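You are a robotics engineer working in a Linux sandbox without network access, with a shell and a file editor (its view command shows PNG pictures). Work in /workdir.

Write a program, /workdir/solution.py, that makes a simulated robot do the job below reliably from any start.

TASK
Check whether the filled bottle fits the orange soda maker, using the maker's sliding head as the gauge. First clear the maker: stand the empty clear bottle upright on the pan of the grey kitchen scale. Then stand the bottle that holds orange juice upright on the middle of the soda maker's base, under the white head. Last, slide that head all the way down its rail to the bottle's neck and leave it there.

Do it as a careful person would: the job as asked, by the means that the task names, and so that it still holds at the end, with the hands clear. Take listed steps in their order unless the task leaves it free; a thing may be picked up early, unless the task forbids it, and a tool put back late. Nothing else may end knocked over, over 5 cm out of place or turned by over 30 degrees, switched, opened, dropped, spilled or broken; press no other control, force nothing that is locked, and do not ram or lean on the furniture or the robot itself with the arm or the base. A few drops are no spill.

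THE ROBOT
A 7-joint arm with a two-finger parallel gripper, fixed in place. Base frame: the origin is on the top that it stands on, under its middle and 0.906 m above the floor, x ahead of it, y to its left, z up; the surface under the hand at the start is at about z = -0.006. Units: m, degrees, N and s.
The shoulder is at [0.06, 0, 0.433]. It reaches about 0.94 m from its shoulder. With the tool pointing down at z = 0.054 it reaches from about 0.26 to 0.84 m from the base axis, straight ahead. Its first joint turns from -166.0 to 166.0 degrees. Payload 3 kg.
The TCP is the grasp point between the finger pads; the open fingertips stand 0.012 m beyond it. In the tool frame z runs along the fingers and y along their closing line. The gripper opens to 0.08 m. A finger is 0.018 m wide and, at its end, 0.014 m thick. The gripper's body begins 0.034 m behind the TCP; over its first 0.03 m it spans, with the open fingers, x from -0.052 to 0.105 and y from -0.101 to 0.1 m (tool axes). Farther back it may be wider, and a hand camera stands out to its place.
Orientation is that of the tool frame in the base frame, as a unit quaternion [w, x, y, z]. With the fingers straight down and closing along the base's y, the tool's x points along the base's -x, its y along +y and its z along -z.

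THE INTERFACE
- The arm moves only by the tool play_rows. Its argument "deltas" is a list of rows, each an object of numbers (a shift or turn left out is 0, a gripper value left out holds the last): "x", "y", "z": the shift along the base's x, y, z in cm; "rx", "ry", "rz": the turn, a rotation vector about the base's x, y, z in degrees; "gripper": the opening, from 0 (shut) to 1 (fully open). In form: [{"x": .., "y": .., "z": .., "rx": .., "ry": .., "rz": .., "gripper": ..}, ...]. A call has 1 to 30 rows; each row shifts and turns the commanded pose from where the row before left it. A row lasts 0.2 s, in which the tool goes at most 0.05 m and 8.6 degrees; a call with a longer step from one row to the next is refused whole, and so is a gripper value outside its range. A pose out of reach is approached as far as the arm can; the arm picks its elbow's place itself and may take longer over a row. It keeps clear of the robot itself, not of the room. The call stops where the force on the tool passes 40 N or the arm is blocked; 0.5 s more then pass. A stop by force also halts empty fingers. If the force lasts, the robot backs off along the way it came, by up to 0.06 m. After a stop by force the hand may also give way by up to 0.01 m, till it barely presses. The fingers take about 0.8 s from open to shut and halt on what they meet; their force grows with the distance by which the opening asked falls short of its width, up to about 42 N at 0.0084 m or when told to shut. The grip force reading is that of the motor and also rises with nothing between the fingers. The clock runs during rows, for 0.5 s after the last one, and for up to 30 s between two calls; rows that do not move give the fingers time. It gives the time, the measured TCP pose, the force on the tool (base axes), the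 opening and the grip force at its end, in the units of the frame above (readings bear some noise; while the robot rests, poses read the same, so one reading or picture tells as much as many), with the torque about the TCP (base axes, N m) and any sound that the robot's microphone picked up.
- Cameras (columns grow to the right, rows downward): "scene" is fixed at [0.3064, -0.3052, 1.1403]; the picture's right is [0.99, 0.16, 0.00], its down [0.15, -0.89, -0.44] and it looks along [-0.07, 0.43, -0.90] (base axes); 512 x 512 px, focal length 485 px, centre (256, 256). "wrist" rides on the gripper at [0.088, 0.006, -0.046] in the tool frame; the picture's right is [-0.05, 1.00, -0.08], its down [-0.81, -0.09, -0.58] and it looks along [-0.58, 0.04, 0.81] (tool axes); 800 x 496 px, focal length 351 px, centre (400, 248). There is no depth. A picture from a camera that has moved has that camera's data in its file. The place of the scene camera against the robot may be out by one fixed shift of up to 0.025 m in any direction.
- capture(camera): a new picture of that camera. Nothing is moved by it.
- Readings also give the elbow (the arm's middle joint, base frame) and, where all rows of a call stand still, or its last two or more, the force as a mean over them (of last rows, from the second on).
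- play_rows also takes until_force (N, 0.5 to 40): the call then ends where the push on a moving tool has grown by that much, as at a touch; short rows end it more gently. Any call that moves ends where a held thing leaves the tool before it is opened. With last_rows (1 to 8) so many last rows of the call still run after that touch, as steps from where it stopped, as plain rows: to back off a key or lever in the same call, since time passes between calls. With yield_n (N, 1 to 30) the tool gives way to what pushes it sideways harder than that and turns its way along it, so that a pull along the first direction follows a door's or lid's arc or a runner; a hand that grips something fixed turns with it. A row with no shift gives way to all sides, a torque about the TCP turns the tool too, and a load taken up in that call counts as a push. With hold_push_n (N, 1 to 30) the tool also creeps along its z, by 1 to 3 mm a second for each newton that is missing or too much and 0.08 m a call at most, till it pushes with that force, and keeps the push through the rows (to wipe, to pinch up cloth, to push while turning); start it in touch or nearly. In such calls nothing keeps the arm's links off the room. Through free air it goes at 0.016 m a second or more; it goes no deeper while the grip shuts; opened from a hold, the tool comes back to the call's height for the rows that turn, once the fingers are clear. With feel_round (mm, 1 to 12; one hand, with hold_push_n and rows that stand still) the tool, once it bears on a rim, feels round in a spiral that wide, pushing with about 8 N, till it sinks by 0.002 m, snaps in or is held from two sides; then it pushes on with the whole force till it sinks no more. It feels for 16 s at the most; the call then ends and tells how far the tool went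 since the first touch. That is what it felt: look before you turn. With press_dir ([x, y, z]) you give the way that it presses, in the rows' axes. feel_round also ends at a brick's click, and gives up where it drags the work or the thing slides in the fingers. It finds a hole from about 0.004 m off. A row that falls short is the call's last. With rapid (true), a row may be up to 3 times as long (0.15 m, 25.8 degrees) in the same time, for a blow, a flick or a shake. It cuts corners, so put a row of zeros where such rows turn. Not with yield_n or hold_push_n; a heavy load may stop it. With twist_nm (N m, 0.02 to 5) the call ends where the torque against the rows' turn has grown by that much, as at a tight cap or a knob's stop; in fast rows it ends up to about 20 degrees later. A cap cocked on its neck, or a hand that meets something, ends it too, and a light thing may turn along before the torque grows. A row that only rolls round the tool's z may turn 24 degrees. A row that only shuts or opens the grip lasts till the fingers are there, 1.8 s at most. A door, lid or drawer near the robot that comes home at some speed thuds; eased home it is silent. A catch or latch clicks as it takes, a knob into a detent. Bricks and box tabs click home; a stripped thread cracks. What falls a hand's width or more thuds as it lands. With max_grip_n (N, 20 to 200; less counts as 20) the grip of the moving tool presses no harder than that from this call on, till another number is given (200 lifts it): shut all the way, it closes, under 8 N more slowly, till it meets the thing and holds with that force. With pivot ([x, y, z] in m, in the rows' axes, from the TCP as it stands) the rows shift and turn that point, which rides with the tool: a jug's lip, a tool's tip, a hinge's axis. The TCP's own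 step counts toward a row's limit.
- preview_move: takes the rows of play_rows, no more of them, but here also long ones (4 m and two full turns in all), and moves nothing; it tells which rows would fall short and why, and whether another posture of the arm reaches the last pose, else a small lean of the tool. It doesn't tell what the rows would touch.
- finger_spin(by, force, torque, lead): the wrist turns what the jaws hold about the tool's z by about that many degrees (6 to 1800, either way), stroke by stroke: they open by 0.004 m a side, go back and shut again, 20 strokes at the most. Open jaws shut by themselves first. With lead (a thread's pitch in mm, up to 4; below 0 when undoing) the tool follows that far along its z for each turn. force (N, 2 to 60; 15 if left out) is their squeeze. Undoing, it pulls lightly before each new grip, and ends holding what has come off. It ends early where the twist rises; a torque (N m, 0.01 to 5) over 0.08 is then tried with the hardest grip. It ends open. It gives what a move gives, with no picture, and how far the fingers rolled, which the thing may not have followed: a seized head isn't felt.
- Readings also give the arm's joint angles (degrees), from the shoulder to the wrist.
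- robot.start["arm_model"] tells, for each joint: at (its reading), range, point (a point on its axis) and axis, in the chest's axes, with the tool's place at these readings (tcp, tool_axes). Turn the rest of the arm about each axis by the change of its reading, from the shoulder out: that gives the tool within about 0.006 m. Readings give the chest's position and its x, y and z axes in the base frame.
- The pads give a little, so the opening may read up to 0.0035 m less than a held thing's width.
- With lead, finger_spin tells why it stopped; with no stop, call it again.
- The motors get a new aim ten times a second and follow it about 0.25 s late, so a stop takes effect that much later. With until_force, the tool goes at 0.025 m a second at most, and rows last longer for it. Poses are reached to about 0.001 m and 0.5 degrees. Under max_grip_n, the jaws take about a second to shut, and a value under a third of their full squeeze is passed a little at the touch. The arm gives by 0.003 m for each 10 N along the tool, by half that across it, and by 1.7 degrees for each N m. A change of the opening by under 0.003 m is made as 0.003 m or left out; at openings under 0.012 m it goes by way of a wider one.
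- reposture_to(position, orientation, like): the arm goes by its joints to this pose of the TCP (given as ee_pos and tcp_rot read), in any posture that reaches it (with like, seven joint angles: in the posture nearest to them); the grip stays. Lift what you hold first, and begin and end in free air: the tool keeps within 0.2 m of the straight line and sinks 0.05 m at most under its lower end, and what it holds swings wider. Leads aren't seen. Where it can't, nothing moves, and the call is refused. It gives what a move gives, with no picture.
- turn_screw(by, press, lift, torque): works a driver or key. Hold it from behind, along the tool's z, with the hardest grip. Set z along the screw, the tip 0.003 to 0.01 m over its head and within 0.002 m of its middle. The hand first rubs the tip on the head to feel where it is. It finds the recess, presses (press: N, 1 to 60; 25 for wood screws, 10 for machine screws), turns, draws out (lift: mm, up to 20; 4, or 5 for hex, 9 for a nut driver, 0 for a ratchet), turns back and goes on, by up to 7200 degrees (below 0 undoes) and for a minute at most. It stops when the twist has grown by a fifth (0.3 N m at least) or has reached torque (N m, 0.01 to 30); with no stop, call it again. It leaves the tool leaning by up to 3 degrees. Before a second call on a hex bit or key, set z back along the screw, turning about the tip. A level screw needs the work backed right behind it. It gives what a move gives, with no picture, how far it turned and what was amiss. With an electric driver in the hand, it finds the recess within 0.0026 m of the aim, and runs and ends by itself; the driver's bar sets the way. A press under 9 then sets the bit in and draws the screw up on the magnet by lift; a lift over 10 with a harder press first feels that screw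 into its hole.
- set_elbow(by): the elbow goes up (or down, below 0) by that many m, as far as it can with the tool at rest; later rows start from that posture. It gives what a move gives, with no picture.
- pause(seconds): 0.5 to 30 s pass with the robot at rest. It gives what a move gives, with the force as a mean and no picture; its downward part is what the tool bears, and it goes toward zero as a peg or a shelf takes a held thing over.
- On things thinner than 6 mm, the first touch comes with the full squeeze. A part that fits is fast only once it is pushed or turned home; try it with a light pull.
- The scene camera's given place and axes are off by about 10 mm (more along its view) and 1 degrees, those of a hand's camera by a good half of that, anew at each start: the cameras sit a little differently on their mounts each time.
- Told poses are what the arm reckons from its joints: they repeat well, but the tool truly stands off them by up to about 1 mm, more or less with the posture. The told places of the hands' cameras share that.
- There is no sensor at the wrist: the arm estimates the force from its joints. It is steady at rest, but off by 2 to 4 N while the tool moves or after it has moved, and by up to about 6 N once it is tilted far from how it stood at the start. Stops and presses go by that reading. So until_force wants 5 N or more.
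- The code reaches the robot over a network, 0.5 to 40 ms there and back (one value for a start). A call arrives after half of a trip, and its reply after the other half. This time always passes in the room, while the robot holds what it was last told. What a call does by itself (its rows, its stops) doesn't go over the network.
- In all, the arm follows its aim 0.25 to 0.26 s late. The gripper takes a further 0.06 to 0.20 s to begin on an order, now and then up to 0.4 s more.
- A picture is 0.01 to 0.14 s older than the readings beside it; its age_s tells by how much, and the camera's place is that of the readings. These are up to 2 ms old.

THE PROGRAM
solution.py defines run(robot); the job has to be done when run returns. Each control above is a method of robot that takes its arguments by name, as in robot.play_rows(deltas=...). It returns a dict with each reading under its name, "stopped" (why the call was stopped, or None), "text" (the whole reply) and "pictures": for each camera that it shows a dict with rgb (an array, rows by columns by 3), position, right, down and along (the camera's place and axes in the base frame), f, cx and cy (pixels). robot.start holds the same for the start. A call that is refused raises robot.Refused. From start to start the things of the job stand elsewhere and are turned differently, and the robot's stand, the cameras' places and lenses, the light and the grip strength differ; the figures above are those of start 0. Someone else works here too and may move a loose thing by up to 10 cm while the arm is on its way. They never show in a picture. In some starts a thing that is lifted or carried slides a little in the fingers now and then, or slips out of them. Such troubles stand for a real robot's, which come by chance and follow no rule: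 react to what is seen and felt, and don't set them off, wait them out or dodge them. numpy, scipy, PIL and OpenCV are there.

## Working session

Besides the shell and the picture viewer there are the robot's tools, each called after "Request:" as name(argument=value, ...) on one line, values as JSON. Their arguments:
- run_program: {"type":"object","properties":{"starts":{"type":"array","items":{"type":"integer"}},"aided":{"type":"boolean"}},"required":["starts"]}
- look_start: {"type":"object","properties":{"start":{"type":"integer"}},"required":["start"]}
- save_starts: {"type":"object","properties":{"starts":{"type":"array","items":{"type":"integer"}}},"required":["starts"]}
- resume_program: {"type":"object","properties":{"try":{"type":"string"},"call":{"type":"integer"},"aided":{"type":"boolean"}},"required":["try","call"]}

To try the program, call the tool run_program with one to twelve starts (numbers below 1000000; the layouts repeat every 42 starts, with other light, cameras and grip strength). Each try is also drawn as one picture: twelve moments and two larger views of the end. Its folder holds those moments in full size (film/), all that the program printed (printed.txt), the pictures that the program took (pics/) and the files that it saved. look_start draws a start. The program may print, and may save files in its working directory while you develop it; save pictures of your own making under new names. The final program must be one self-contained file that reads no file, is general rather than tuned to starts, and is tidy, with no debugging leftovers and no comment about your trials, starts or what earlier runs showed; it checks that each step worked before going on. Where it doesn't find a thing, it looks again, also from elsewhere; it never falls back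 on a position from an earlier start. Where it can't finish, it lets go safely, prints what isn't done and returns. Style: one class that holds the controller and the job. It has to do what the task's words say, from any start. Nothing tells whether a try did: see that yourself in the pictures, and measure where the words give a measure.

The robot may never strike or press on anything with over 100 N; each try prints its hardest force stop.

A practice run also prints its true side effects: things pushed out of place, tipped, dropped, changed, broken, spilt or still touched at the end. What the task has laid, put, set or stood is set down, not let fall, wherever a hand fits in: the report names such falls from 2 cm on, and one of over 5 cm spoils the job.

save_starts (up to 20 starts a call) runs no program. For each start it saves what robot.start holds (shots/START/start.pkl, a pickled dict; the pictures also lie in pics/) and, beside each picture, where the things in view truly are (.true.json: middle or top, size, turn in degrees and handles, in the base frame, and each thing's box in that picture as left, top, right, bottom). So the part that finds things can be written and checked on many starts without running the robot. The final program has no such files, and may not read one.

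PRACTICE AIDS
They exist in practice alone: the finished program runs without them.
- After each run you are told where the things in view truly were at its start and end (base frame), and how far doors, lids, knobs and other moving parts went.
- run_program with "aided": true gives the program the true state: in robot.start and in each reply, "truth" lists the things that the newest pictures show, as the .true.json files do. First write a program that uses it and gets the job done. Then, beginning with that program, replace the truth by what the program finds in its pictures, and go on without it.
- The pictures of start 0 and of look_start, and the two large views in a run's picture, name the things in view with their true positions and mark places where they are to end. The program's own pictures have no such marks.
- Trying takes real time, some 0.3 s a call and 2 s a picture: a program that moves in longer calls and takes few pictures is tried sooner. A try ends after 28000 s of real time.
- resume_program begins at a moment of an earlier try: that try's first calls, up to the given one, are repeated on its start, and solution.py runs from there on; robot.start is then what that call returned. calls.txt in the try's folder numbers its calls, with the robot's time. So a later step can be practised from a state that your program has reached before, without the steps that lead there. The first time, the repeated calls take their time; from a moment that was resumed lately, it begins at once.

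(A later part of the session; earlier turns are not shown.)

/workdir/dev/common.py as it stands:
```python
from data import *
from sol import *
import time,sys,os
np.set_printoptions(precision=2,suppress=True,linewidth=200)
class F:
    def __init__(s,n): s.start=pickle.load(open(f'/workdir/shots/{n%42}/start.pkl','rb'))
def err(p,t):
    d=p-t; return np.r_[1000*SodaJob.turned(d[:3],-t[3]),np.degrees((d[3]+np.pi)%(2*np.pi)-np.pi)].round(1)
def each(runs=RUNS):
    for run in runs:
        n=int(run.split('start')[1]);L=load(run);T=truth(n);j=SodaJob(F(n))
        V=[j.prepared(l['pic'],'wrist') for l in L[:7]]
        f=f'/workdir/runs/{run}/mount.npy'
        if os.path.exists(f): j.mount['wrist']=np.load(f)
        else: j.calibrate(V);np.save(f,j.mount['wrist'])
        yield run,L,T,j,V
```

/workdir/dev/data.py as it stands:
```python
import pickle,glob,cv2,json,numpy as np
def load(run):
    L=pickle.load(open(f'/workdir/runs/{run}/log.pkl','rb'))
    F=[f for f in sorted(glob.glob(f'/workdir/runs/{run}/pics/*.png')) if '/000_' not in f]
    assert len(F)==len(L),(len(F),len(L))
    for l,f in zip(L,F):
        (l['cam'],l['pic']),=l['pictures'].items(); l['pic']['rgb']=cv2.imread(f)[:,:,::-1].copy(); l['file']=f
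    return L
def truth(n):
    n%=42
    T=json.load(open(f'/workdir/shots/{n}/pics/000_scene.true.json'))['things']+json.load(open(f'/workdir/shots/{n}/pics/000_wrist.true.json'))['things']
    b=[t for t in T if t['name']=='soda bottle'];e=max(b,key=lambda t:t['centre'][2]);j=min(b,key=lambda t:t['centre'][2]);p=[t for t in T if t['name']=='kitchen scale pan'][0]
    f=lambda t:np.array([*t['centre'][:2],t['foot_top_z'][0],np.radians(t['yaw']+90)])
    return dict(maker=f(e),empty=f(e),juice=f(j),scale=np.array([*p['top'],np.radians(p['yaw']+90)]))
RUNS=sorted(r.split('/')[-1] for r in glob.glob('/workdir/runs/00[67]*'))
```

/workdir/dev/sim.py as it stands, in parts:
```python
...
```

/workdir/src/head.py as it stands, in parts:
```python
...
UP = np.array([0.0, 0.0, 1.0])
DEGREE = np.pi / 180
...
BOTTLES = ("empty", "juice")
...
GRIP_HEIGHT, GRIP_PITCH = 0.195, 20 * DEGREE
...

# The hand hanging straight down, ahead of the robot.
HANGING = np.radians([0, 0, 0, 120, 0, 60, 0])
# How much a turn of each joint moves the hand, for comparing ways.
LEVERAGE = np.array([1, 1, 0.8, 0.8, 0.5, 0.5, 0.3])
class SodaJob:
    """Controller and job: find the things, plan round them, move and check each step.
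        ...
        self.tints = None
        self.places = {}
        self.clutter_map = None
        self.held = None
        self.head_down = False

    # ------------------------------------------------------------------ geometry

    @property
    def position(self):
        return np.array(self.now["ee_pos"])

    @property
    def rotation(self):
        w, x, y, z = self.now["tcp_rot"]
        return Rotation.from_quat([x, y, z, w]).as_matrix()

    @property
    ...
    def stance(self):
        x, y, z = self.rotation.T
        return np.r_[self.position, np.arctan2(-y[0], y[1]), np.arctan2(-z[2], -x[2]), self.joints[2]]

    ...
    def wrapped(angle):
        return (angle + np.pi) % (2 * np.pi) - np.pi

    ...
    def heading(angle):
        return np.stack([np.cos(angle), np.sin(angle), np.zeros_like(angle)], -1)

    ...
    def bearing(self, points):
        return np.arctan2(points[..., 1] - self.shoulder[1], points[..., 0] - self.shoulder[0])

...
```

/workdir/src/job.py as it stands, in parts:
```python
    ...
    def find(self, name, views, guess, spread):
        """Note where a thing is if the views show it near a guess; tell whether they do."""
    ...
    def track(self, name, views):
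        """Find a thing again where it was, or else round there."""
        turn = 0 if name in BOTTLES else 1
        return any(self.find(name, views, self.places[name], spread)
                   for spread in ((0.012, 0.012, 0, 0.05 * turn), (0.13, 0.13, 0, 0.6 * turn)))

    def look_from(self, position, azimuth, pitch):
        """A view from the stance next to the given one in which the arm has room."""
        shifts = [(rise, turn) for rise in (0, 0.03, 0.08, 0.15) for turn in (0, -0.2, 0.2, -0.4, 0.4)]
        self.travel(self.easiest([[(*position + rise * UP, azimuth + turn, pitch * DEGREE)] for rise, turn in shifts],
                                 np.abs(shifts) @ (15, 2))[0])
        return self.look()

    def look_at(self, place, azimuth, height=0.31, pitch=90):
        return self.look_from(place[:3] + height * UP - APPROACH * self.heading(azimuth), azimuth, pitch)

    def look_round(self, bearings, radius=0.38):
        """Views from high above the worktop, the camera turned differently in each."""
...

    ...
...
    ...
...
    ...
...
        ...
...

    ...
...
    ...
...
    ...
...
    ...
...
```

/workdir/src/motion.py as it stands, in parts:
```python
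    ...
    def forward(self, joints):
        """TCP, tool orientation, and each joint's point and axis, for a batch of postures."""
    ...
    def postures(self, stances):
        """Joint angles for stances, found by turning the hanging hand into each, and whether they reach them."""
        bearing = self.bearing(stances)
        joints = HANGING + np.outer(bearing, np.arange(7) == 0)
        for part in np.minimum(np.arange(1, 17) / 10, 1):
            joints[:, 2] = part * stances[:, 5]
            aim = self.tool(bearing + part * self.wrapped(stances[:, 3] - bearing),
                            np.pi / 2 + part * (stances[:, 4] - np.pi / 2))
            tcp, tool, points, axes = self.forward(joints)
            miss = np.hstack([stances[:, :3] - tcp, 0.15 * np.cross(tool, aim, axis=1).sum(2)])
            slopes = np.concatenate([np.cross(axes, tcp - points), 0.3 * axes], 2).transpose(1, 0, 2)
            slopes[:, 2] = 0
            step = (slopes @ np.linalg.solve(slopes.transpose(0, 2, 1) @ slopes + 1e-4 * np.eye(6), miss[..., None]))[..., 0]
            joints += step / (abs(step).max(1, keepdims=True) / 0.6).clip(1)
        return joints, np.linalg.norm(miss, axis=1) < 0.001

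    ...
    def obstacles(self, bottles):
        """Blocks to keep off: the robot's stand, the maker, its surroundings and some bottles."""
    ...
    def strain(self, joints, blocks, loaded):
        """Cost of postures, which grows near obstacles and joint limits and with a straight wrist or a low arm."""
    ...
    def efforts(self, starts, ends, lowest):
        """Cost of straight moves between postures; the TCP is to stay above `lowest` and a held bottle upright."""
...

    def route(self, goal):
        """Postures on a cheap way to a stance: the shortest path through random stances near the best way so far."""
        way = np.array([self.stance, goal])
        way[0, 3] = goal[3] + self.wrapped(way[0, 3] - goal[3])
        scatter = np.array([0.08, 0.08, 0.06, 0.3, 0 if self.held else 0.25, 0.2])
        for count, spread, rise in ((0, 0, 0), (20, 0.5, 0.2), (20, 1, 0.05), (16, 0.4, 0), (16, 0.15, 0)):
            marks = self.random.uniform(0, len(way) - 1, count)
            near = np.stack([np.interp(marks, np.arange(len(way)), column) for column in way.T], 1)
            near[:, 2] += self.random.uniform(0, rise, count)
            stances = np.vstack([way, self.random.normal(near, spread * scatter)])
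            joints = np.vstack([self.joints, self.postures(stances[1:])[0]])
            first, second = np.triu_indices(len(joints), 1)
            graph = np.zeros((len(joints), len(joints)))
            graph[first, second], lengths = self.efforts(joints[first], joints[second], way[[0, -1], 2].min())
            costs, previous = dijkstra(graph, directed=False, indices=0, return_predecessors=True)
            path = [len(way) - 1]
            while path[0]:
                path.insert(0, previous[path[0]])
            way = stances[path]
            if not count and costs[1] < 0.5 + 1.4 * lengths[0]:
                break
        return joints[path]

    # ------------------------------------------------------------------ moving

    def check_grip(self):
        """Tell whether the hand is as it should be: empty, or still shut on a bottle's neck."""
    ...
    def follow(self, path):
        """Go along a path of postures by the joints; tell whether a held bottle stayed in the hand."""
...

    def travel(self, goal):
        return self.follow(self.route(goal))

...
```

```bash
        return [self.look_from(self.shoulder * (1, 1, 0) + radius * self.heading(bearing) + 0.52 * UP,
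                               bearing + 0.3 * (-1) ** index, 110) for index, bearing in enumerate(np.radians(bearings))]

    def look_at_maker(self):
        maker = self.places["maker"]
        return [self.look_from(self.on(maker, point), maker[3] + azimuth * DEGREE, pitch) for point, azimuth, pitch in
                (((-0.1, -0.16, 0.46), 65, 88), ((-0.16, -0.04, 0.36), 15, 80), ((-0.14, 0.04, 0.42), -45, 100))]

    def seek(self, name, azimuth):
        """Find a thing afresh, looking from several sides if need be; give the view that shows it."""
        place = self.places[name]
        for side, height in ((azimuth, 0.31), (self.bearing(place), 0.36), (self.bearing(place) - 1.5, 0.36),
                             (self.bearing(place) + 0.6, 0.42), (self.bearing(place) - 0.7, 0.45)):
            view = self.look_at(place, side, height)
            if self.track(name, [view]):
                return view
        raise RuntimeError(f"the {name} {'bottle is not seen standing' if name in BOTTLES else 'is not seen'}")

    def survey(self):
        """Calibrate the hand's camera, find the maker, the scale and both bottles, and map the worktop."""
        for bearings, radius in (((65, 20, -25, -70), 0.38), ((-100, -55, -5, 40, 85), 0.45), ((80, 40, 0, -40, -85), 0.33)):
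            views = self.look_round(bearings, radius)
            self.calibrate(views)
            if not self.find("maker", views, np.array([0.35, 0, BASE_THICKNESS - 0.005, 0]), (0.55, 0.85, 0, np.pi)):
                continue
            views += self.look_at_maker()
            self.calibrate(views)
            if not self.find("maker", views, self.places["maker"], (0.02, 0.02, 0.016, 0.1)):
                continue
            maker = self.places["maker"]
            # The scale's display faces the worktop's front, as the maker does.
            in_reach = np.array([0.3, 0, self.worktop + SCALE_THICKNESS, maker[3]])
            if (self.find("scale", views, in_reach, (0.45, 0.6, 0, np.pi / 2))
                    and (self.find("empty", views, maker, (0.03, 0.03, 0, 0)) or self.find("empty", views, maker, (0.12, 0.12, 0, 0)))
                    and self.find("juice", views, maker, (0.5, 0.5, 0, 0))):
                self.map_clutter(views)
                return
        raise RuntimeError("the maker, the scale and the two bottles were not all found")

    def map_clutter(self, views):
        """Note, for each spot round the maker, how much of a bottle's footprint there is not bare worktop."""
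        cells = np.moveaxis(np.indices(MAP_SHAPE), 0, -1) * MAP_CELL + MAP_CORNER
        points = self.on(self.places["maker"], np.dstack([cells, np.full(MAP_SHAPE, -BASE_THICKNESS)]))
        tints, inside = map(np.array, zip(*(self.sample(view.tint, self.project(view, points)) for view in views)))
        strength, hue = (np.ma.median(np.ma.array(part, mask=~inside), 0).filled(0) for part in (tints.real, tints.imag))
        covered = (np.hypot((strength - 1.02) / 0.25, (hue + 0.015) / 0.12) - 0.6).clip(0, 1)
        covered[np.linalg.norm(points - self.places["juice"][:3], axis=2) < BOTTLE_RADIUS + 0.01] = 0
        footprint = cv2.getStructuringElement(cv2.MORPH_ELLIPSE, (25, 25))
        self.clutter_map = cv2.GaussianBlur(cv2.filter2D(covered, -1, footprint / footprint.sum()), (0, 0), 1)

    def clutter(self, points):
        cells = (self.seen_from("maker", points)[:, :2] - MAP_CORNER) / MAP_CELL
        return map_coordinates(self.clutter_map, cells.T, order=1, cval=1)

    # ------------------------------------------------------------------ handling bottles

    def in_maker(self, foot):
        x, y, _ = self.seen_from("maker", foot)
        return x > -0.09 and abs(y) < 0.09

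    def porch(self, foot):
        """Where the lifted bottle's foot has open air above it: over its spot, or over bare worktop before the maker."""
        if not self.in_maker(foot):
            return foot[:3] + LIFT * UP
        shifts = np.array([(x, y, 0) for x in (-0.012, 0, 0.012) for y in (-0.03, -0.015, 0)])
        spots = self.on(self.places["maker"], shifts + (-0.11, 0, LIFT))
        return spots[np.argmin(self.clutter(spots) + 3 * np.linalg.norm(shifts, axis=1))]

    def grip_stances(self, foot, bottles):
        """Stances for taking or leaving a bottle on a spot: drawn back, at the neck, on the porch and high above it."""
        neck, porch = foot[:3] + GRIP_HEIGHT * UP, self.porch(foot) + GRIP_HEIGHT * UP
        high = (*porch[:2], self.worktop + CLUTTER_HEIGHT + GRIP_HEIGHT)
        turns = np.radians(np.arange(-130, -9, 4))
        choices = [[(*point, azimuth, GRIP_PITCH) for point in (neck - APPROACH * self.tool(azimuth, GRIP_PITCH)[:, 2], neck, porch, high)]
                   for azimuth in self.bearing(foot) + turns]
        return self.easiest(choices, (turns + 1.15) ** 2, bottles)

    def pick(self, name, stances):
        """Take a bottle by its neck and lift it; tell whether it is held. Gives up if anything is seen to have moved."""
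        before = dict(self.places)

        def unmoved():
            return all(np.linalg.norm((self.places[thing] - before[thing])[:3]) < 0.015 for thing in before)

        views = [self.seek(name, stances[0, 3])]
        self.track("juice" if name == "empty" else "empty", views)
        if not unmoved():
            return False
        views.append(self.look_at(self.places[name], stances[0, 3], 0.25, 62))
        if not (self.track(name, views[1:]) and unmoved() and self.track(name, views)):
            return False
        back, neck = stances[:2] + np.r_[(self.places[name] - before[name])[:3], 0, 0, 0]
        self.travel(back)
        if self.glide(neck):
            self.jaws(0)
            self.held = name
            if self.check_grip() and self.glide(neck[:3] + LIFT * UP):
                return True
        self.let_go()
        return False

    def carry(self, origin, target):
        """Take the held bottle from the grip stances of one spot to just above another; tell whether it is still held."""
        (_, _, start, start_high), (_, neck, end, end_high) = origin, target
        if self.in_maker(self.position):
            self.slide(start)
        line = np.linspace(start, end, int(np.linalg.norm((end - start)[:3]) / 0.06 + abs(end[3] - start[3]) / 0.5) + 2)
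        line[:, 2] = line[:, 2].max()
        track = np.linspace(start, end, 30)[:, :3]
        clutter = self.clutter(track)
        other = self.places["juice" if self.held == "empty" else "empty"]
        if clutter.max() < clutter[[0, -1]].min() + 0.2 and np.linalg.norm(track[:, :2] - other[:2], axis=1).min() > 0.095:
            arrived = self.check_grip() and self.follow(np.vstack([self.joints, self.postures(line)[0]]))
        else:
            arrived = self.slide(start_high) and self.travel(end_high) and self.slide(end)
        return arrived and self.slide(neck[:3] + LIFT * UP)

    def slide(self, position):
        """Move the held bottle in a straight line; tell whether it is still held."""
        if self.check_grip() and not self.glide(position) and self.check_grip() and not self.glide(position) and self.check_grip():
            raise RuntimeError("the carried bottle or the hand met something")
        return self.check_grip()

    def set_down(self):
        """Lower the held bottle until it bears on something."""
        lowest = np.r_[self.position[:2], self.worktop + GRIP_HEIGHT - 0.012]
        for _ in range(4):
            height = self.position[2]
            self.glide(lowest, step=0.002, touch=7)
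            if not self.check_grip() or min(height - self.position[2], self.position[2] - GRIP_HEIGHT - self.level(self.position)) < 0.003:
                return

    def let_go(self):
        """Open the fingers and draw them back."""
        if self.held:
            self.places[self.held] = np.r_[self.position[:2], self.level(self.position), 0]
            if self.check_grip():
                self.jaws(0.6)
        self.jaws(1)
        self.held = None
        self.glide(self.position - APPROACH * self.rotation[:, 2])

    def transfer(self, name, origin, spot):
        """Move a bottle from where the given grip stances take it to a spot; give a view of it where it was left."""
        target = self.grip_stances(spot, set(BOTTLES) - {name})
        if not self.pick(name, origin):
            return None
        if self.carry(origin, target):
            self.set_down()
        self.let_go()
        return self.seek(name, self.stance[3])

    # ------------------------------------------------------------------ the job

    def clear_maker(self):
        """Stand the empty bottle on the scale, first setting the juice aside if it is in the hand's way."""
        stances = self.grip_stances(self.places["empty"], ())
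        sweep = self.postures(np.concatenate(np.linspace(stances[:-1], stances[1:], 5)))[0]

        def room(place):
            return self.gaps(sweep, self.bottle_blocks(place), True).min()

        juice = self.places["juice"]
        if room(juice) < 0.012:
            spots = self.on(self.places["maker"], [(x, y, -BASE_THICKNESS) for x in np.arange(-0.3, -0.06, 0.008)
                                                   for y in np.arange(-0.3, -0.1, 0.008)])
            spots = spots[np.argsort(self.clutter(spots) + 0.3 * np.linalg.norm(spots - juice[:3], axis=1))]
            spot = next((spot for spot in spots[self.clutter(spots) < 0.3] if room(np.r_[spot, 0]) > 0.022), None)
            if spot is None:
                raise RuntimeError("the juice bottle is in the way and there is no room beside it")
            self.transfer("juice", self.grip_stances(juice, ["empty"]), spot)
            return
        view = self.transfer("empty", stances, self.places["scale"])
        if view and not self.track("scale", [view]):
            self.seek("scale", self.bearing(self.places["scale"]))

    def load_maker(self):
        """Stand the juice bottle under the head and measure where it stands on the base."""
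        if self.transfer("juice", self.grip_stances(self.places["juice"], ["empty"]), self.places["maker"]):
            views = self.look_at_maker()
            for name in ("maker", "juice"):
                if not self.track(name, views):
                    self.seek(name, self.places["maker"][3])

    def lower_head(self):
        """Push the head down to its stop with the shut fingers, and see whether it stays there."""
        maker = self.places["maker"]
        touch = self.on(maker, (0, 0, HEAD_TOP + 0.012))
        above, stop = touch + 0.04 * UP, touch - HEAD_TRAVEL * UP
        self.travel(self.easiest([[(*above, maker[3], np.pi / 2)]])[0])
        self.jaws(0)
        self.glide(stop + 0.008 * UP, touch=32)
        self.glide(stop - 0.014 * UP, step=0.001, touch=10)
        self.glide(above, touch=40)
        self.jaws(1)
        views = [self.look_from(self.on(maker, (-0.12, -0.04, 0.38)), maker[3] + 25 * DEGREE, 80)]
        self.head_down = self.find("head", views, maker - (0, 0, 0.04, 0), (0, 0, 0.05, 0)) and maker[2] - self.places["head"][2] > HEAD_TRAVEL - 0.01

    def undone(self):
        """The steps still to do, in their order."""
        def off(name, support):
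            known = name in self.places and support in self.places
            return abs(self.seen_from(support, self.places[name])).max() if known else np.inf

        steps = [(off("empty", "scale") < 0.03, self.clear_maker, "stand the empty bottle on the scale"),
                 (off("juice", "maker") < 0.007, self.load_maker, "stand the juice bottle on the maker's base"),
                 (self.head_down, self.lower_head, "slide the maker's head down")]
        return [(step, words) for done, step, words in steps if not done]

    def work(self):
        self.survey()
        for _ in range(14):
            if not self.undone():
                break
            self.undone()[0][0]()
        print("undone:", [words for _, words in self.undone()])
E
cat > src/devrun.py <<'E'


class Dev(SodaJob):
    def look(self):
        import sys
        f = sys._getframe(1); names = []
        while f and f.f_code.co_name != 'work': names.append(f.f_code.co_name); f = f.f_back
        self.robot.tag = '/'.join(n for n in names[::-1] if n not in ('look_from', 'transfer', '<listcomp>'))
        return super().look()
    def search(self, name, views, guess, spread):
        p = super().search(name, views, guess, spread); e = ''
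        key = {'maker': 'soda maker base', 'scale': 'kitchen scale pan', 'head': 'x'}.get(name, 'soda bottle')
        T = [np.array(t['top']) if 'top' in t else np.r_[t['centre'][:2], t['foot_top_z'][0]] for t in getattr(self.robot, 'newest', []) if t['name'] == key]
        if T: e = 'err %s' % (1000 * min((p[:3] - t for t in T), key=np.linalg.norm)).round(1)
        print('   SEARCH', name, len(views), spread[0], p, self.likeness(name, p[None], views)[:, 0].round(2), e)
        return p
    def grip_stances(self, foot, bottles):
        s = super().grip_stances(foot, bottles); q = self.postures(s)[0]
        print('   STANCES rel', self.seen_from('maker', foot).round(3), 'psi', np.degrees(s[0, 3] - self.places['maker'][3]).round(), 'swing', np.degrees(s[0, 5]).round(), 'strain', self.strain(q, self.obstacles(bottles), False).round(1))
        return s


def run(robot):
    import io, contextlib, traceback
    np.set_printoptions(precision=4, suppress=True, linewidth=200)
    out = io.StringIO()
    with contextlib.redirect_stdout(out):
        spy = Spy(robot)
        try:
            Dev(spy).work()
        except Exception:
            print(traceback.format_exc())
        spy.save()
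    open('trace.txt', 'w').write(out.getvalue())
    print(out.getvalue().strip().split('\n')[-1])
E
sed -i 's/def likeness(self, name, places, views, sharpness=-1)/def likeness(self, name, places, views, sharpness=1)/' src/vision.py
sed -i "s/s.tag = ''/s.tag = ''; s.newest = []/" src/spy.py
cat > build.sh <<'E'
cd /workdir; cat src/head.py src/motion.py src/vision.py src/job.py > dev/sol.py; cat dev/sol.py src/spy.py src/devrun.py > solution.py
E
sh build.sh
cat > dev/sim.py <<'E'
"""kinematic offline run of the job with perception replaced by truth"""
from common import *
class Rob:
    class Refused(Exception):pass
    def __init__(s,n): s.start=pickle.load(open(f'/workdir/shots/{n}/start.pkl','rb'));s.w=.08;s.n=0;s.rep=[]
    def state(s,q):
        j=s.j;t,R,_,_=j.forward(q[None]);return {'ee_pos':t[0],'tcp_rot':np.roll(Rotation.from_matrix(R[0]).as_quat(),1),'joint angles':np.degrees(q),'grip_width':s.w,'force':[0,0,0],'stopped':None}
    def mon(s,q,rows):
        j=s.j;Q=np.linspace(j.joints,q,15);lo,hi=j.arm['range'].T;s.lim=min(s.lim,np.minimum(np.degrees(Q)-lo,hi-np.degrees(Q)).min())
        B=j.obstacles(());names=['col','plate','pole']+(['air'] if len(B)==4 else['mcol','head','noz','wall','mixer','bowl','lever','churn','far'])
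        for b in BOTTLES:
            if b in j.places and b!=j.held and not(rows and np.linalg.norm(j.forward(Q)[0][:,:2]-j.places[b][:2],axis=1).min()<.01): B=B+j.bottle_blocks(j.places[b]);names+=[b,b]
        for n,g in zip(names,j.gaps(Q,B,j.held).min(0)):
            if not(s.w==0 and n in('head','noz')): s.g[n]=min(s.g.get(n,1),g)
        if j.held: s.tilt=max(s.tilt,np.degrees(np.arccos((j.forward(Q)[1]@j.tool(0,GRIP_PITCH)[2])[:,2].clip(-1,1))).max())
    def reposture_to(s,position,orientation,like): s.n+=1;s.mon(np.radians(like),0);return s.state(np.radians(like))
    def play_rows(s,deltas,**k):
        j=s.j
        if 'gripper' in deltas[0]:
            s.w=.08*deltas[0]['gripper']
            if s.w==0 and j.stance[4]<1:s.w=.043
            if j.held and s.w>.045: j.T[j.held]=j.places[j.held].copy()
            return s.state(j.joints)
        st=j.stance;st[:3]+=sum(np.array([d.get(a,0) for a in 'xyz']) for d in deltas)/100
        if j.held: st[2]=max(st[2],j.level(st[:3])+GRIP_HEIGHT)
        if s.w==0: st[2]=max(st[2],j.places['maker'][2]+.256)
        q=j.postures(st[None])[0][0];s.mon(q,1);return s.state(q)
class J(SodaJob):
    def look(s): return 1
    def calibrate(s,v): pass
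    def find(s,name,*a): s.places[name]=s.T[name].copy();return True
    def map_clutter(s,v): s.clutter_map=np.zeros(MAP_SHAPE);s.clutter_map[:,:140]=1;s.clutter_map[:105]=1
    def grip_stances(s,foot,b):
        r=super().grip_stances(foot,b);s.robot.rep.append(f"{np.degrees(s.wrapped(r[0,3]-s.places['maker'][3])):.0f}/{np.degrees(r[0,5]):.0f}/{s.strain(s.postures(r)[0],s.obstacles(b),False).mean():.0f}");return r
def one(n,move=None):
    r=Rob(n);j=J(r);r.j=j;j.T=truth(n);j.T['head']=j.T['maker']-(0,0,.075,0);r.g={};r.tilt=0;r.lim=99;t=time.time()
    if move: move(j)
    import io,contextlib
    o=io.StringIO()
    with contextlib.redirect_stdout(o):
        try: j.work()
        except RuntimeError as e: print('FAIL',e)
    print(n,f'{time.time()-t:.0f}s legs {r.n} tilt {r.tilt:.0f} lim {r.lim:.0f}',' '.join(r.rep),'|',' '.join(f'{k} {1000*g:.0f}' for k,g in r.g.items() if g<.018),o.getvalue().strip().replace('undone: []',''),flush=True)
if __name__=='__main__':
    for n in map(int,sys.argv[1:]): one(n)
E
cd dev; export OMP_NUM_THREADS=1 OPENBLAS_NUM_THREADS=1; (python sim.py $(seq 0 14) > o1.txt 2>&1 & python sim.py $(seq 15 29) > o2.txt 2>&1; wait); cat o1.txt o2.txt
```

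```text
0 0s legs 9 tilt 0 lim 19  |  FAIL the hand has no room to get there
1 0s legs 9 tilt 0 lim 19  |  FAIL the hand has no room to get there
2 0s legs 9 tilt 0 lim 19  |  FAIL the hand has no room to get there
3 0s legs 9 tilt 0 lim 25  |  FAIL the hand has no room to get there
4 0s legs 9 tilt 0 lim 21  |  FAIL the hand has no room to get there
5 0s legs 9 tilt 0 lim 20  |  FAIL the hand has no room to get there
6 0s legs 9 tilt 0 lim 19  |  FAIL the hand has no room to get there
7 0s legs 9 tilt 0 lim 21  |  FAIL the hand has no room to get there
8 0s legs 9 tilt 0 lim 13  | pole 14 FAIL the hand has no room to get there
9 0s legs 9 tilt 0 lim 22  |  FAIL the hand has no room to get there
10 0s legs 9 tilt 0 lim 29  |  FAIL the hand has no room to get there
11 0s legs 8 tilt 0 lim 21  |  FAIL the hand has no room to get there
12 0s legs 8 tilt 0 lim 17  |  FAIL the hand has no room to get there
13 0s legs 9 tilt 0 lim 15  |  FAIL the hand has no room to get there
14 0s legs 10 tilt 0 lim 19  |  FAIL the hand has no room to get there
15 0s legs 9 tilt 0 lim 18  |  FAIL the hand has no room to get there
16 0s legs 8 tilt 0 lim 18  |  FAIL the hand has no room to get there
17 0s legs 9 tilt 0 lim 15  |  FAIL the hand has no room to get there
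18 0s legs 10 tilt 0 lim 19  |  FAIL the hand has no room to get there
19 0s legs 10 tilt 0 lim 23  |  FAIL the hand has no room to get there
20 0s legs 9 tilt 0 lim 16  |  FAIL the hand has no room to get there
21 0s legs 9 tilt 0 lim 26  |  FAIL the hand has no room to get there
22 0s legs 9 tilt 0 lim 14  |  FAIL the hand has no room to get there
23 0s legs 8 tilt 0 lim 19  |  FAIL the hand has no room to get there
24 0s legs 9 tilt 0 lim 21  |  FAIL the hand has no room to get there
25 0s legs 9 tilt 0 lim 17  |  FAIL the hand has no room to get there
26 0s legs 8 tilt 0 lim 20  |  FAIL the hand has no room to get there
27 0s legs 8 tilt 0 lim 20  |  FAIL the hand has no room to get there
28 0s legs 8 tilt 0 lim 20  |  FAIL the hand has no room to get there
29 0s legs 9 tilt 0 lim 23  |  FAIL the hand has no room to get there
```

```bash
cd /workdir/dev && python - <<'E'
from common import *
j=SodaJob(F(1));T=truth(1);j.places=T;m=T['maker']
for pitch in(90,70,50,35,20):
  S=np.array([[*(m[:3]+.195*UP),m[3],np.radians(pitch),s] for s in(0,.5)]);q,ok=j.postures(S);print(pitch,np.degrees(q).round().tolist(),ok,j.strain(q,j.obstacles(()),0))
E
```

```text
90 [[37.0, 23.0, 0.0, 123.0, -0.0, 33.0, 49.0], [8.0, 27.0, 29.0, 123.0, -22.0, 36.0, 64.0]] [ True  True] [398.1 411.3]
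70 [[37.0, 22.0, 0.0, 129.0, -44.0, 22.0, 89.0], [9.0, 25.0, 29.0, 127.0, -60.0, 30.0, 99.0]] [ True  True] [326.65 321.61]
50 [[40.0, 22.0, 0.0, 128.0, -85.0, 31.0, 129.0], [13.0, 25.0, 29.0, 128.0, -92.0, 40.0, 130.0]] [ True  True] [17720.53 18540.05]
35 [[46.0, 24.0, 0.0, 129.0, -100.0, 45.0, 146.0], [18.0, 26.0, 29.0, 129.0, -105.0, 55.0, 144.0]] [ True  True] [91173.64 77388.63]
20 [[51.0, 27.0, 0.0, 129.0, -107.0, 61.0, 156.0], [23.0, 31.0, 29.0, 130.0, -114.0, 73.0, 153.0]] [ True  True] [163349.17 134036.15]
```

```bash
cd /workdir && python - <<'E'
s=open('/workdir/src/motion.py').read()
s=s.replace("""        return joints, np.linalg.norm(miss, axis=1) < 0.001""","""        middle = np.radians(self.arm["range"].mean(1))
        return middle + self.wrapped(joints - middle), np.linalg.norm(miss, axis=1) < 0.001

    def stances(self, joints):
        tcp, tool, _, _ = self.forward(joints)
        x, y, z = tool.T
        return np.column_stack([tcp, np.arctan2(-y[0], y[1]), np.arctan2(-z[2], -x[2]), joints[:, 2]])""")
a=s.index("    def route(self");b=s.index("    # ------------------------------------------------------------------ moving")
s=s[:a]+'''    def route(self, goal):
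        """A cheap way to a posture: the shortest path through random postures near the best way so far."""
        way = np.array([self.joints, goal])
        lowest = self.forward(way)[0][:, 2].min()
        for count, spread, rise in ((0, 0, 0), (20, 0.1, 0.5), (20, 0.2, 0.1), (16, 0.08, 0), (16, 0.03, 0)):
            marks = self.random.uniform(0, len(way) - 1, count)
            near = np.stack([np.interp(marks, np.arange(len(way)), column) for column in way.T], 1)
            near = self.random.normal(near + self.random.uniform(0, rise, (count, 1)) * RAISING, spread / LEVERAGE)
            if self.held and count:
                upright = self.stances(near)
                upright[:, 2], upright[:, 4] = upright[:, 2].clip(lowest), GRIP_PITCH
                near = self.postures(upright)[0]
            joints = np.vstack([way, near])
            first, second = np.triu_indices(len(joints), 1)
            graph = np.zeros((len(joints), len(joints)))
            graph[first, second], lengths = self.efforts(joints[first], joints[second], lowest)
            costs, previous = dijkstra(graph, directed=False, indices=0, return_predecessors=True)
            path = [len(way) - 1]
            while path[0]:
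                path.insert(0, previous[path[0]])
            way = joints[path]
            if not count and costs[1] < 0.5 + 1.4 * lengths[0]:
                break
        return way

'''+s[b:]
s=s.replace('''    def travel(self, goal):
        return self.follow(self.route(goal))''','''    def travel(self, stance, roll=0):
        """Go round the obstacles to a stance, with the hand rolled from it by some angle."""
        return self.follow(self.route(self.postures(stance[None])[0][0] + (0, 0, 0, 0, 0, 0, roll)))''')
open('/workdir/src/motion.py','w').write(s)
s=open('/workdir/src/head.py').read()
a=s.index("    @property\n    def stance");b=s.index("    @property\n    def worktop")
s=s[:a]+s[b:]
s=s.replace("# How much a turn","# Turns of the joints that raise the hand.\nRAISING = np.array([0, -0.8, 0, -0.3, 0, -0.5, 0])\n# How much a turn")
open('/workdir/src/head.py','w').write(s)
s=open('/workdir/src/job.py').read()
a=s.index("    def look_at(self");b=s.index("    def look_round")
s=s[:a]+'''    def look_at(self, place, azimuth, height):
        return self.look_from(place[:3] + height * UP - 0.1 * self.heading(azimuth), azimuth, 100)

    def peek(self, stance):
        """A view down on a bottle from a drawn-back grip stance, with the hand rolled so that its camera is on top."""
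        self.travel(stance, np.pi)
        return self.look()

'''+s[b:]
a=s.index("    def seek(self");b=s.index("    def survey")
s=s[:a]+'''    def seek(self, name, views):
        """Find a thing afresh in the views, or else by looking from several sides."""
        place = self.places[name]
        for side, height in ((-0.7, 0.36), (0.3, 0.36), (-1.6, 0.4), (-0.3, 0.5), (None, None)):
            if self.track(name, views):
                return
            if side is not None:
                views = [self.look_at(place, self.bearing(place) + side, height)]
        raise RuntimeError(f"the {name} {'bottle is not seen standing' if name in BOTTLES else 'is not seen'}")

'''+s[b:]
a=s.index("        views = [self.seek(name, stances[0, 3])]");b=s.index("        back, neck = stances[:2]")
s=s[:a]+'''        views = [self.look_at(self.places[name], stances[0, 3], 0.34)]
        self.seek(name, views)
        self.track("juice" if name == "empty" else "maker", views)
        if not unmoved():
            return False
        views.append(self.peek(stances[0]))
        self.seek(name, views[1:])
        if not unmoved():
            return False
        self.find(name, views, self.places[name], (0.004, 0.004, 0, 0))
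'''+s[b:]
a=s.index("    def transfer(self");b=s.index("    # ------------------------------------------------------------------ the job")
s=s[:a]+'''    def transfer(self, name, origin, spot):
        """Move a bottle from where the given grip stances take it to a spot; give views of it where it was left."""
        target = self.grip_stances(spot, set(BOTTLES) - {name})
        if not self.pick(name, origin):
            return []
        if self.carry(origin, target):
            self.set_down()
        self.let_go()
        views = [self.peek(self.stances(self.joints[None])[0])]
        self.seek(name, views)
        return views

'''+s[b:]
s=s.replace('''        view = self.transfer("empty", stances, self.places["scale"])
        if view and not self.track("scale", [view]):
            self.seek("scale", self.bearing(self.places["scale"]))
''','''        if self.transfer("empty", stances, self.places["scale"]):
            self.inspect_scale()

    def inspect_scale(self):
        views = [self.look_at(self.places["scale"], self.bearing(self.places["scale"]) - 1.2, 0.36)]
        for name in ("scale", "empty"):
            self.seek(name, views)
''')
s=s.replace('''                if not self.track(name, views):
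                    self.seek(name, self.places["maker"][3])''','''                self.seek(name, views)''')
open('/workdir/src/job.py','w').write(s)
s=open('/workdir/dev/sim.py').read()
s=s.replace("j.stance[4]","j.stances(j.joints[None])[0][4]").replace("st=j.stance;","st=j.stances(j.joints[None])[0];")
open('/workdir/dev/sim.py','w').write(s)
E
cat > dev/simall.sh <<'E'
sh /workdir/build.sh; cd /workdir/dev; export OMP_NUM_THREADS=1 OPENBLAS_NUM_THREADS=1; (python sim.py $(seq 0 14) > o1.txt 2>&1 & python sim.py $(seq 15 29) > o2.txt 2>&1; wait); cat o1.txt o2.txt
E
sh dev/simall.sh
```

```text
0 1s legs 24 tilt 1 lim 4 31/30/5 -43/60/1 -72/15/0 31/30/5 -119/-30/11 | head 4 lever 17 FAIL there is no free way for the arm
1 2s legs 52 tilt 18 lim 3 31/30/5 -125/-30/71 -68/60/36 31/30/5 | head 1 lever -98 churn -60 far -43 
2 1s legs 30 tilt 3 lim 6 26/30/3 -67/30/7 -68/60/10 26/30/3 -141/-30/2 | head 5 mixer -14 FAIL there is no free way for the arm
3 1s legs 25 tilt 22 lim 3 25/15/4 -133/-30/3 -73/0/1 25/15/4 | head 6 lever -57 churn -18 far -21 juice 14 FAIL there is no free way for the arm
4 1s legs 30 tilt 0 lim 4 22/15/3 -50/60/59 -67/60/11 22/15/3 -135/-30/1 | head 6 mixer -37 bowl 3 FAIL there is no free way for the arm
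5 1s legs 15 tilt 0 lim 3 35/0/5 -111/-30/1 | head 4 lever 12 FAIL there is no free way for the arm
6 1s legs 27 tilt 3 lim 7 25/30/3 -51/60/4 -66/0/1 25/30/3 -138/-30/3 | head 5 mixer 0 FAIL there is no free way for the arm
7 2s legs 52 tilt 18 lim 2 29/30/5 -129/-30/21 -66/60/6 29/30/5 | pole 15 head 4 lever -79 churn -47 far -31 
8 2s legs 48 tilt 27 lim 3 -1/45/5 -162/60/2 -75/-30/77 -1/45/5 | pole -2 head 10 mixer -35 bowl 9 lever -78 churn -39 far -9 juice 2 
9 1s legs 24 tilt 1 lim 4 29/30/5 -57/60/2 -66/45/1 29/30/5 -124/-30/3 | head 5 mixer 18 FAIL there is no free way for the arm
10 2s legs 67 tilt 13 lim 4 22/15/4 14/45/58 -71/60/22 22/15/4 -146/-15/1 -71/60/22 22/15/4 | head 5 mixer -34 lever -43 churn -22 juice 15 
11 1s legs 29 tilt 1 lim 3 38/0/10 28/15/1 -65/60/2 38/0/10 -94/-30/0 | head 3 lever 3 FAIL there is no free way for the arm
12 2s legs 71 tilt 13 lim 3 11/30/3 -59/60/204 -82/60/83 11/30/3 -179/15/0 -82/60/83 11/30/3 | head 9 mixer -73 bowl -9 lever -31 churn -55 juice 8 
13 1s legs 14 tilt 1 lim 3 14/45/4 -149/60/33 | head 9 FAIL there is no free way for the arm
14 1s legs 32 tilt 1 lim 4 31/30/5 -40/60/18 -61/60/5 31/30/5 -113/-30/13 | head 4 mixer -21 bowl 0 lever 13 FAIL there is no free way for the arm
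15 2s legs 48 tilt 14 lim 3 19/30/3 -134/-30/2 -74/45/28 19/30/3 | head -1 mixer -41 lever -72 churn -59 
16 2s legs 66 tilt 11 lim 2 14/30/3 -61/60/49 -74/60/29 14/30/3 -148/-15/2 -74/60/29 14/30/3 | head 9 mixer -48 bowl 14 lever -23 churn -56 juice 9 
17 2s legs 69 tilt 16 lim 3 9/45/7 -73/60/59 -80/60/56 9/45/7 180/30/1 -80/60/56 9/45/7 | head 6 mixer -57 bowl 8 lever -80 churn -55 far 14 
18 1s legs 15 tilt 0 lim 4 31/15/4 -137/-30/87 | head 4 lever 17 FAIL there is no free way for the arm
19 3s legs 59 tilt 17 lim 3 32/15/5 -50/60/3 -62/60/8 32/15/5 -122/-30/3 -62/60/8 32/15/5 | head 4 mixer 1 lever -79 churn -31 far -16 
20 2s legs 57 tilt 17 lim 1 46/0/58 -56/60/1 -53/60/0 46/0/58 -101/-30/0 -53/60/0 46/0/58 | head 3 lever -19 
21 2s legs 54 tilt 20 lim 1 30/0/6 -61/60/2 -65/60/2 30/0/6 -110/-30/0 -65/60/2 30/0/6 | col 18 head 4 mixer 18 lever 6 juice 9 
22 1s legs 29 tilt 3 lim 4 12/45/4 -62/45/49 -66/-30/4 12/45/4 -153/60/21 | head 9 mixer -51 FAIL there is no free way for the arm
23 1s legs 37 tilt 0 lim 6 10/15/3 -64/60/217 -81/60/100 10/15/3 -164/0/1 | head 9 mixer -74 bowl -25 juice 4 FAIL there is no free way for the arm
24 1s legs 33 tilt 0 lim 5 22/15/3 -44/60/30 -72/30/3 22/15/3 -138/-30/1 | head 6 mixer -29 bowl 0 FAIL there is no free way for the arm
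25 1s legs 27 tilt 21 lim 3 22/30/3 -126/-30/31 -64/60/152 22/30/3 | head 6 lever -92 churn -51 far 16 juice 12 FAIL there is no free way for the arm
26 2s legs 64 tilt 11 lim 3 16/15/3 -51/60/86 -74/45/10 16/15/3 -148/-15/1 -74/45/10 16/15/3 | head 8 mixer -55 bowl 0 lever -70 churn -64 
27 2s legs 50 tilt 13 lim 2 13/15/3 -172/60/1 -75/60/46 13/15/3 | head 7 mixer -46 bowl 17 lever -48 churn -36 
28 1s legs 27 tilt 2 lim 4 20/15/3 -48/60/16 -69/-15/2 20/15/3 -142/-30/1 | head 7 mixer 2 bowl 10 FAIL there is no free way for the arm
29 1s legs 35 tilt 0 lim 4 18/15/3 -52/60/186 -71/60/17 18/15/3 -145/-15/1 | head 8 mixer -82 bowl -18 juice 16 FAIL there is no free way for the arm
```

```bash
cd /workdir/dev && python - <<'E'
from common import *
for n,k in((1,'maker'),(20,'maker'),(25,'juice'),(25,'scale')):
  j=SodaJob(F(n));T=truth(n);j.places=T;m=T[k];print(n,k,'bearing rel',np.degrees(j.bearing(m)-T['maker'][3]).round(),'r',np.hypot(*(m[:2]-j.shoulder[:2])).round(2))
  for d in(-10,-25,-40,-55,-70,-90,-110):
    S=np.array([[*(m[:3]+.195*UP),j.bearing(m)+d*DEGREE,20*DEGREE,s*DEGREE] for s in(-90,-60,-30,0,30,60,90)]);q,ok=j.postures(S);P=j.forward(q)[2]
    print(d,' '.join(f"{np.degrees(a[6]):5.0f}/{np.degrees(a[4]):4.0f}/{100*e:2.0f}{'' if o else '!'}" for a,o,e in zip(q,ok,P[3][:,2])))
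E
grep -h -B1 "wrist at " ../runs/00[67]*/trace.txt | grep -v "^--" | sed 's/.*g 0.0[0-9]* [0-9.]* //' | paste - - | cut -c1-90
```

```text
1 maker bearing rel 49.0 r 0.57
-10     8/ 163/12!  -141/-166/61    26/  16/56     1/  16/59  -198/-166/69  -224/-171/62   108/-143/58!
-25     2/ 122/19!  -158/-141/61    23/  40/56  -194/-141/69  -203/-144/68  -223/-154/62   132/-129/60!
-40    22/ 107/17!    66/  35/44  -194/-115/67  -200/-120/68  -206/-125/68  -220/-138/61  -221/-109/58!
-55    42/  99/13!    37/  83/35!  -204/ -92/66  -205/-100/67  -208/-108/66  -217/-124/60    84/ 164/23!
-70  -187/ -83/51!   132/ -41/57  -212/ -71/64  -209/ -83/65  -209/ -94/64  -213/-112/57    64/ 113/12!
-90   119/ -13/46!   119/ -13/52  -220/ -48/61  -212/ -64/62  -208/ -79/61  -208/-100/54   107/ 175/27
-110    91/  43/31   118/  -1/49  -223/ -31/57  -212/ -49/58  -206/ -66/56  -202/ -89/50  -214/-134/37
20 maker bearing rel 56.0 r 0.7
-10   -12/ 162/15  -126/-173/52  -169/-164/62  -190/-162/64  -209/-163/62   120/-168/53    37/ 168/14
-25    11/ 135/17  -157/-139/53    10/  45/51  -203/-138/63  -216/-143/62   122/-156/53    55/ 156/16
-40    33/ 106/20    12/  87/39!  -206/-106/61  -212/-116/62  -220/-126/61   125/-145/53    72/ 156/20
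-55    54/  78/24   128/ -47/52  -219/ -81/59  -218/ -97/61  -222/-112/59   128/-134/52    87/ 165/26
-70    72/  55/28   114/ -21/49   133/ -61/56  -223/ -81/58  -223/-100/56   130/-125/50   101/ 180/31
-90    90/  36/34   110/  -7/45   125/ -41/51   133/ -65/52  -225/ -88/51   132/-116/46   116/-161/36
-110   111/  29/38!   114/   1/36!   117/ -28/35!   122/ -57/37!   124/ -87/37!   119/-120/36!   117/-150/38!
25 juice bearing rel 30.0 r 0.4
-10  -181/ -31/12!   117/  19/26!    45/  26/51    10/  17/54   -27/   3/50  -103/ -32/25!  -165/ -26/12!
-25  -179/ -61/13!  -193/ -39/22!    50/  46/52    20/  42/56   -12/  27/51  -101/ -26/22!  -144/ -36/20!
-40  -152/ -58/14!   125/ -10/41    38/  71/53    20/  65/57    -1/  50/52   -63/  -0/31  -154/ -69/12!
-55  -189/ -93/74!   113/   3/46     7/ 105/53    11/  86/57     4/  70/53   -43/  20/34  -137/ -62/14!
-70  -181/ -84/53!   101/  22/45   -16/ 129/52     0/ 103/56  -192/ -87/69  -193/ -99/63  -196/ -92/74!
-90  -197/ -54/67!   -66/-172/42   -31/ 147/51  -196/ -61/68  -191/ -70/67  -187/ -84/60  -182/-107/29!
-110  -192/ -45/61!   134/ -10/61!  -207/ -32/65  -197/ -45/66  -189/ -56/64  -179/ -72/57  -187/-123/27!
25 scale bearing rel -40.0 r 0.29
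-10  -175/ -35/13!    86/  46/47!    88/  40/39!    18/  22/50   -40/  -9/43   -78/ -17/39!  -171/ -35/13!
-25  -153/-117/60!  -186/ -54/37!   106/  36/42    39/  52/53   -11/  22/45  -112/ -47/24!  -158/ -46/14!
-40  -187/-112/74!  -219/ -22/48    66/  84/43    39/  76/57    15/  54/49   -97/ -31/24!  -178/ -64/29!
-55  -184/ -98/73!   124/  -0/53     7/ 123/54    26/  96/58    24/  79/53   -70/ -12/25    40/  90/73!
-70  -189/ -68/73!   112/  17/52   -10/ 137/55    13/ 111/59    21/  95/55   -40/  15/27    41/  82/74!
-90  -202/ -40/70!  -208/ -33/68  -195/ -50/71  -190/ -56/72  -186/ -61/71     2/  54/26!    37/ 103/74!
-110  -177/ -66/74!  -219/ -10/64  -198/ -33/70  -191/ -41/70  -185/ -48/70  -174/ -60/64  -184/ -57/74!
[97, 38, -44, 128, -112, 38, -190] 	   capture 9 wrist at empty
      TRUTH moved orange half [0.152 0.217 0.021]	   capture 18 wrist at juice
[35, 35, 42, 136, -92, 93, -197] 	   capture 9 wrist at juice
[86, 29, -29, 132, -121, 46, -192] 	   capture 16 wrist at empty
      TRUTH moved orange half [0.203 0.114 0.022]	   capture 25 wrist at juice
[98, 40, -50, 129, -99, 35, -195] 	   capture 9 wrist at empty
[54, 14, -4, 159, -96, 68, -187] 	   capture 18 wrist at juice
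[-13, 44, 41, 120, -95, 95, -206] 	   capture 9 wrist at juice
[-109, -94, 110, 103, 31, 6, 71] 	   capture 16 wrist at empty
[13, 24, -11, 137, -127, 53, -194] 	   capture 9 wrist at empty
[-4, 19, -6, 159, -94, 68, -182] 	   capture 18 wrist at juice
[-4, 19, -6, 160, -95, 68, -182] 	   capture 22 wrist at juice
[-3, 19, -6, 159, -94, 68, -182] 	   capture 26 wrist at juice
[97, 31, -42, 136, -113, 43, -190] 	   capture 9 wrist at empty
[58, 24, 6, 140, -57, 80, -193] 	   capture 18 wrist at juice
[33, 56, 55, 115, -94, 112, -203] 	   capture 9 wrist at juice
[93, 26, -28, 138, -115, 51, -192] 	   capture 9 wrist at empty
[68, 18, -6, 153, -97, 66, -189] 	   capture 18 wrist at juice
[38, 44, 48, 127, -97, 98, -202] 	   capture 9 wrist at juice
[79, 28, -21, 131, -127, 48, -193] 	   capture 16 wrist at empty
[55, 25, 13, 138, -64, 82, -193] 	   capture 25 wrist at juice
[76, 20, 4, 143, -141, 58, -192] 	   capture 9 wrist at empty
[98, 20, -8, 150, -67, 71, -191] 	   capture 18 wrist at juice
```

```bash
cd /workdir && python - <<'E'
s=open('/workdir/src/motion.py').read()
a=s.index('        """Joint angles for stances');b=s.index("            slopes = np.concatenate")
s=s[:a]+'''        """Joint angles for stances, found by easing the arm into each from a like one, and whether they reach them."""
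        joints = np.where(stances[:, 4:5] < 45 * DEGREE, REACHING, HANGING)
        joints[:, 0] += self.bearing(stances) - self.bearing(self.stances(joints))
        change = stances - self.stances(joints)
        change[:, 3] = self.wrapped(change[:, 3])
        for rest in np.linspace(0.875, -0.5, 12).clip(0):
            aim = stances - rest * change
            joints[:, 2] = aim[:, 5]
            tcp, tool, points, axes = self.forward(joints)
            miss = np.hstack([aim[:, :3] - tcp, 0.15 * np.cross(tool, self.tool(aim[:, 3], aim[:, 4]), axis=1).sum(2)])
'''+s[b:]
open('/workdir/src/motion.py','w').write(s)
s=open('/workdir/src/head.py').read()
s=s.replace("""# The hand hanging straight down, ahead of the robot.
HANGING = np.radians([0, 0, 0, 120, 0, 60, 0])
""","""# Kinds of posture: the hand hanging down, and the hand reaching in from the side with the wrist above it.
HANGING = np.radians([0, 0, 0, 120, 0, 60, 0])
REACHING = np.radians([0, 22, 0, 138, -95, 65, -195])
""")
open('/workdir/src/head.py','w').write(s)
E
sh dev/simall.sh
```

```text
0 1s legs 24 tilt 1 lim 4 31/30/5 -43/60/1 -72/15/0 31/30/5 -111/-30/8 | head 4 lever 17 FAIL there is no free way for the arm
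1 1s legs 52 tilt 18 lim 3 31/30/5 -125/-30/71 -68/60/36 31/30/5 | head 1 lever -98 churn -60 far -43 
2 1s legs 30 tilt 3 lim 6 26/30/3 -67/30/7 -68/60/10 26/30/3 -141/-30/2 | head 5 mixer -14 FAIL there is no free way for the arm
3 1s legs 25 tilt 23 lim 1 25/15/4 -133/-30/3 -73/0/1 25/15/4 | head 6 lever -44 churn -22 far -21 juice 7 FAIL there is no free way for the arm
4 2s legs 61 tilt 11 lim 3 22/15/3 14/45/2 -7/45/8 22/15/3 -135/-30/1 -7/45/8 22/15/3 | col 7 pole 5 head 6 lever -40 churn -20 juice 3 
5 1s legs 15 tilt 0 lim 6 35/-30/5 -111/-30/1 | head 4 lever 11 FAIL there is no free way for the arm
6 2s legs 63 tilt 19 lim 5 25/15/3 -51/60/4 -66/0/1 25/15/3 -130/-30/2 -66/0/1 25/15/3 | head 5 mixer 0 lever -96 churn -48 
7 2s legs 52 tilt 18 lim 2 29/30/5 -129/-30/21 -66/60/6 29/30/5 | pole 15 head 4 lever -79 churn -47 far -31 
8 1s legs 14 tilt 1 lim 10 11/30/2 -162/60/2 | pole 14 head 9 FAIL there is no free way for the arm
9 2s legs 59 tilt 20 lim 3 29/30/5 -57/60/2 -66/45/1 29/30/5 -124/-30/3 -66/45/1 29/30/5 | head 5 mixer 18 lever -87 churn -49 far -4 
10 2s legs 56 tilt 14 lim 6 22/0/4 26/0/1 -7/45/3 22/0/4 -146/-15/1 -7/45/3 22/0/4 | col 18 pole 17 head 6 lever -76 churn -70 
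11 1s legs 50 tilt 16 lim 3 30/-30/4 32/-15/1 26/0/1 30/-30/4 -94/-30/0 26/0/1 30/-30/4 | head 4 lever -36 churn -31 juice 7 
12 1s legs 35 tilt 0 lim 6 11/15/3 5/45/3 -82/60/83 11/15/3 -179/15/0 | head 9 mixer -73 juice 14 FAIL there is no free way for the arm
13 1s legs 14 tilt 1 lim 7 22/30/3 -149/60/33 | head 6 FAIL there is no free way for the arm
14 2s legs 43 tilt 24 lim 3 31/30/5 36/30/1 -61/60/5 31/30/5 -109/-30/11 -61/60/5 31/30/5 | col 10 pole 17 head 4 mixer 13 lever -89 churn -46 FAIL there is no free way for the arm
15 2s legs 46 tilt 12 lim 3 19/15/3 -134/-30/2 -74/45/28 19/15/3 | head 2 mixer -41 lever -64 churn -58 
16 2s legs 65 tilt 12 lim 2 14/15/2 -1/45/5 -74/60/29 14/15/2 -148/-15/2 -74/60/29 14/15/2 | col 13 head 9 mixer -28 lever -46 churn -54 juice 15 
17 3s legs 73 tilt 19 lim 2 13/30/2 -9/60/57 -80/60/56 13/30/2 180/30/1 -80/60/56 13/30/2 | col -4 head 1 mixer -57 lever -81 churn -34 far 14 juice 10 
18 1s legs 15 tilt 0 lim 4 31/15/4 -137/-30/87 | head 4 lever 17 FAIL there is no free way for the arm
19 1s legs 28 tilt 0 lim 4 32/-15/5 22/30/2 2/45/3 32/-15/5 -122/-30/3 | col 15 head 4 lever 6 FAIL there is no free way for the arm
20 1s legs 30 tilt 1 lim 7 42/-30/6 44/0/1 -54/60/0 42/-30/6 -101/-30/0 | head 3 lever -2 FAIL there is no free way for the arm
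21 1s legs 26 tilt 0 lim 4 26/-30/3 19/30/1 17/30/1 26/-30/3 -110/-30/0 | head 5 FAIL there is no free way for the arm
22 2s legs 72 tilt 17 lim 3 20/30/3 2/45/37 -69/-30/19 20/30/3 -153/60/21 -69/-30/19 20/30/3 | col -0 head 7 wall -2 mixer -17 lever -95 churn -15 far -72 
23 2s legs 62 tilt 13 lim 3 10/15/3 4/45/2 -17/45/16 10/15/3 -164/0/1 -17/45/16 10/15/3 | col -1 head 9 lever -21 churn -23 juice 8 
24 2s legs 66 tilt 12 lim 2 22/15/3 24/30/2 -72/30/3 22/15/3 -138/-30/1 -72/30/3 22/15/3 | head 6 mixer 7 lever -28 churn -27 
25 1s legs 27 tilt 21 lim 3 22/30/3 -126/-30/31 -8/45/8 22/30/3 | head 6 lever -92 churn -51 far 16 juice 12 FAIL there is no free way for the arm
26 2s legs 63 tilt 17 lim 4 16/15/3 17/30/2 -74/45/10 16/15/3 -148/-15/1 -74/45/10 16/15/3 | col 7 head 6 mixer -14 lever -75 churn -26 
27 1s legs 48 tilt 13 lim 2 13/15/3 -172/60/1 -11/45/20 13/15/3 | col -2 head 7 lever -48 churn -36 
28 2s legs 65 tilt 19 lim 2 20/15/3 16/45/7 -69/-15/2 20/15/3 -142/-30/1 -69/-15/2 20/15/3 | col 5 head 7 lever -62 churn -53 
29 2s legs 61 tilt 12 lim 4 18/15/3 32/0/3 -7/45/9 18/15/3 -145/-15/1 -7/45/9 18/15/3 | col 3 pole 15 head 8 bowl -3 lever -40 churn -20 
```

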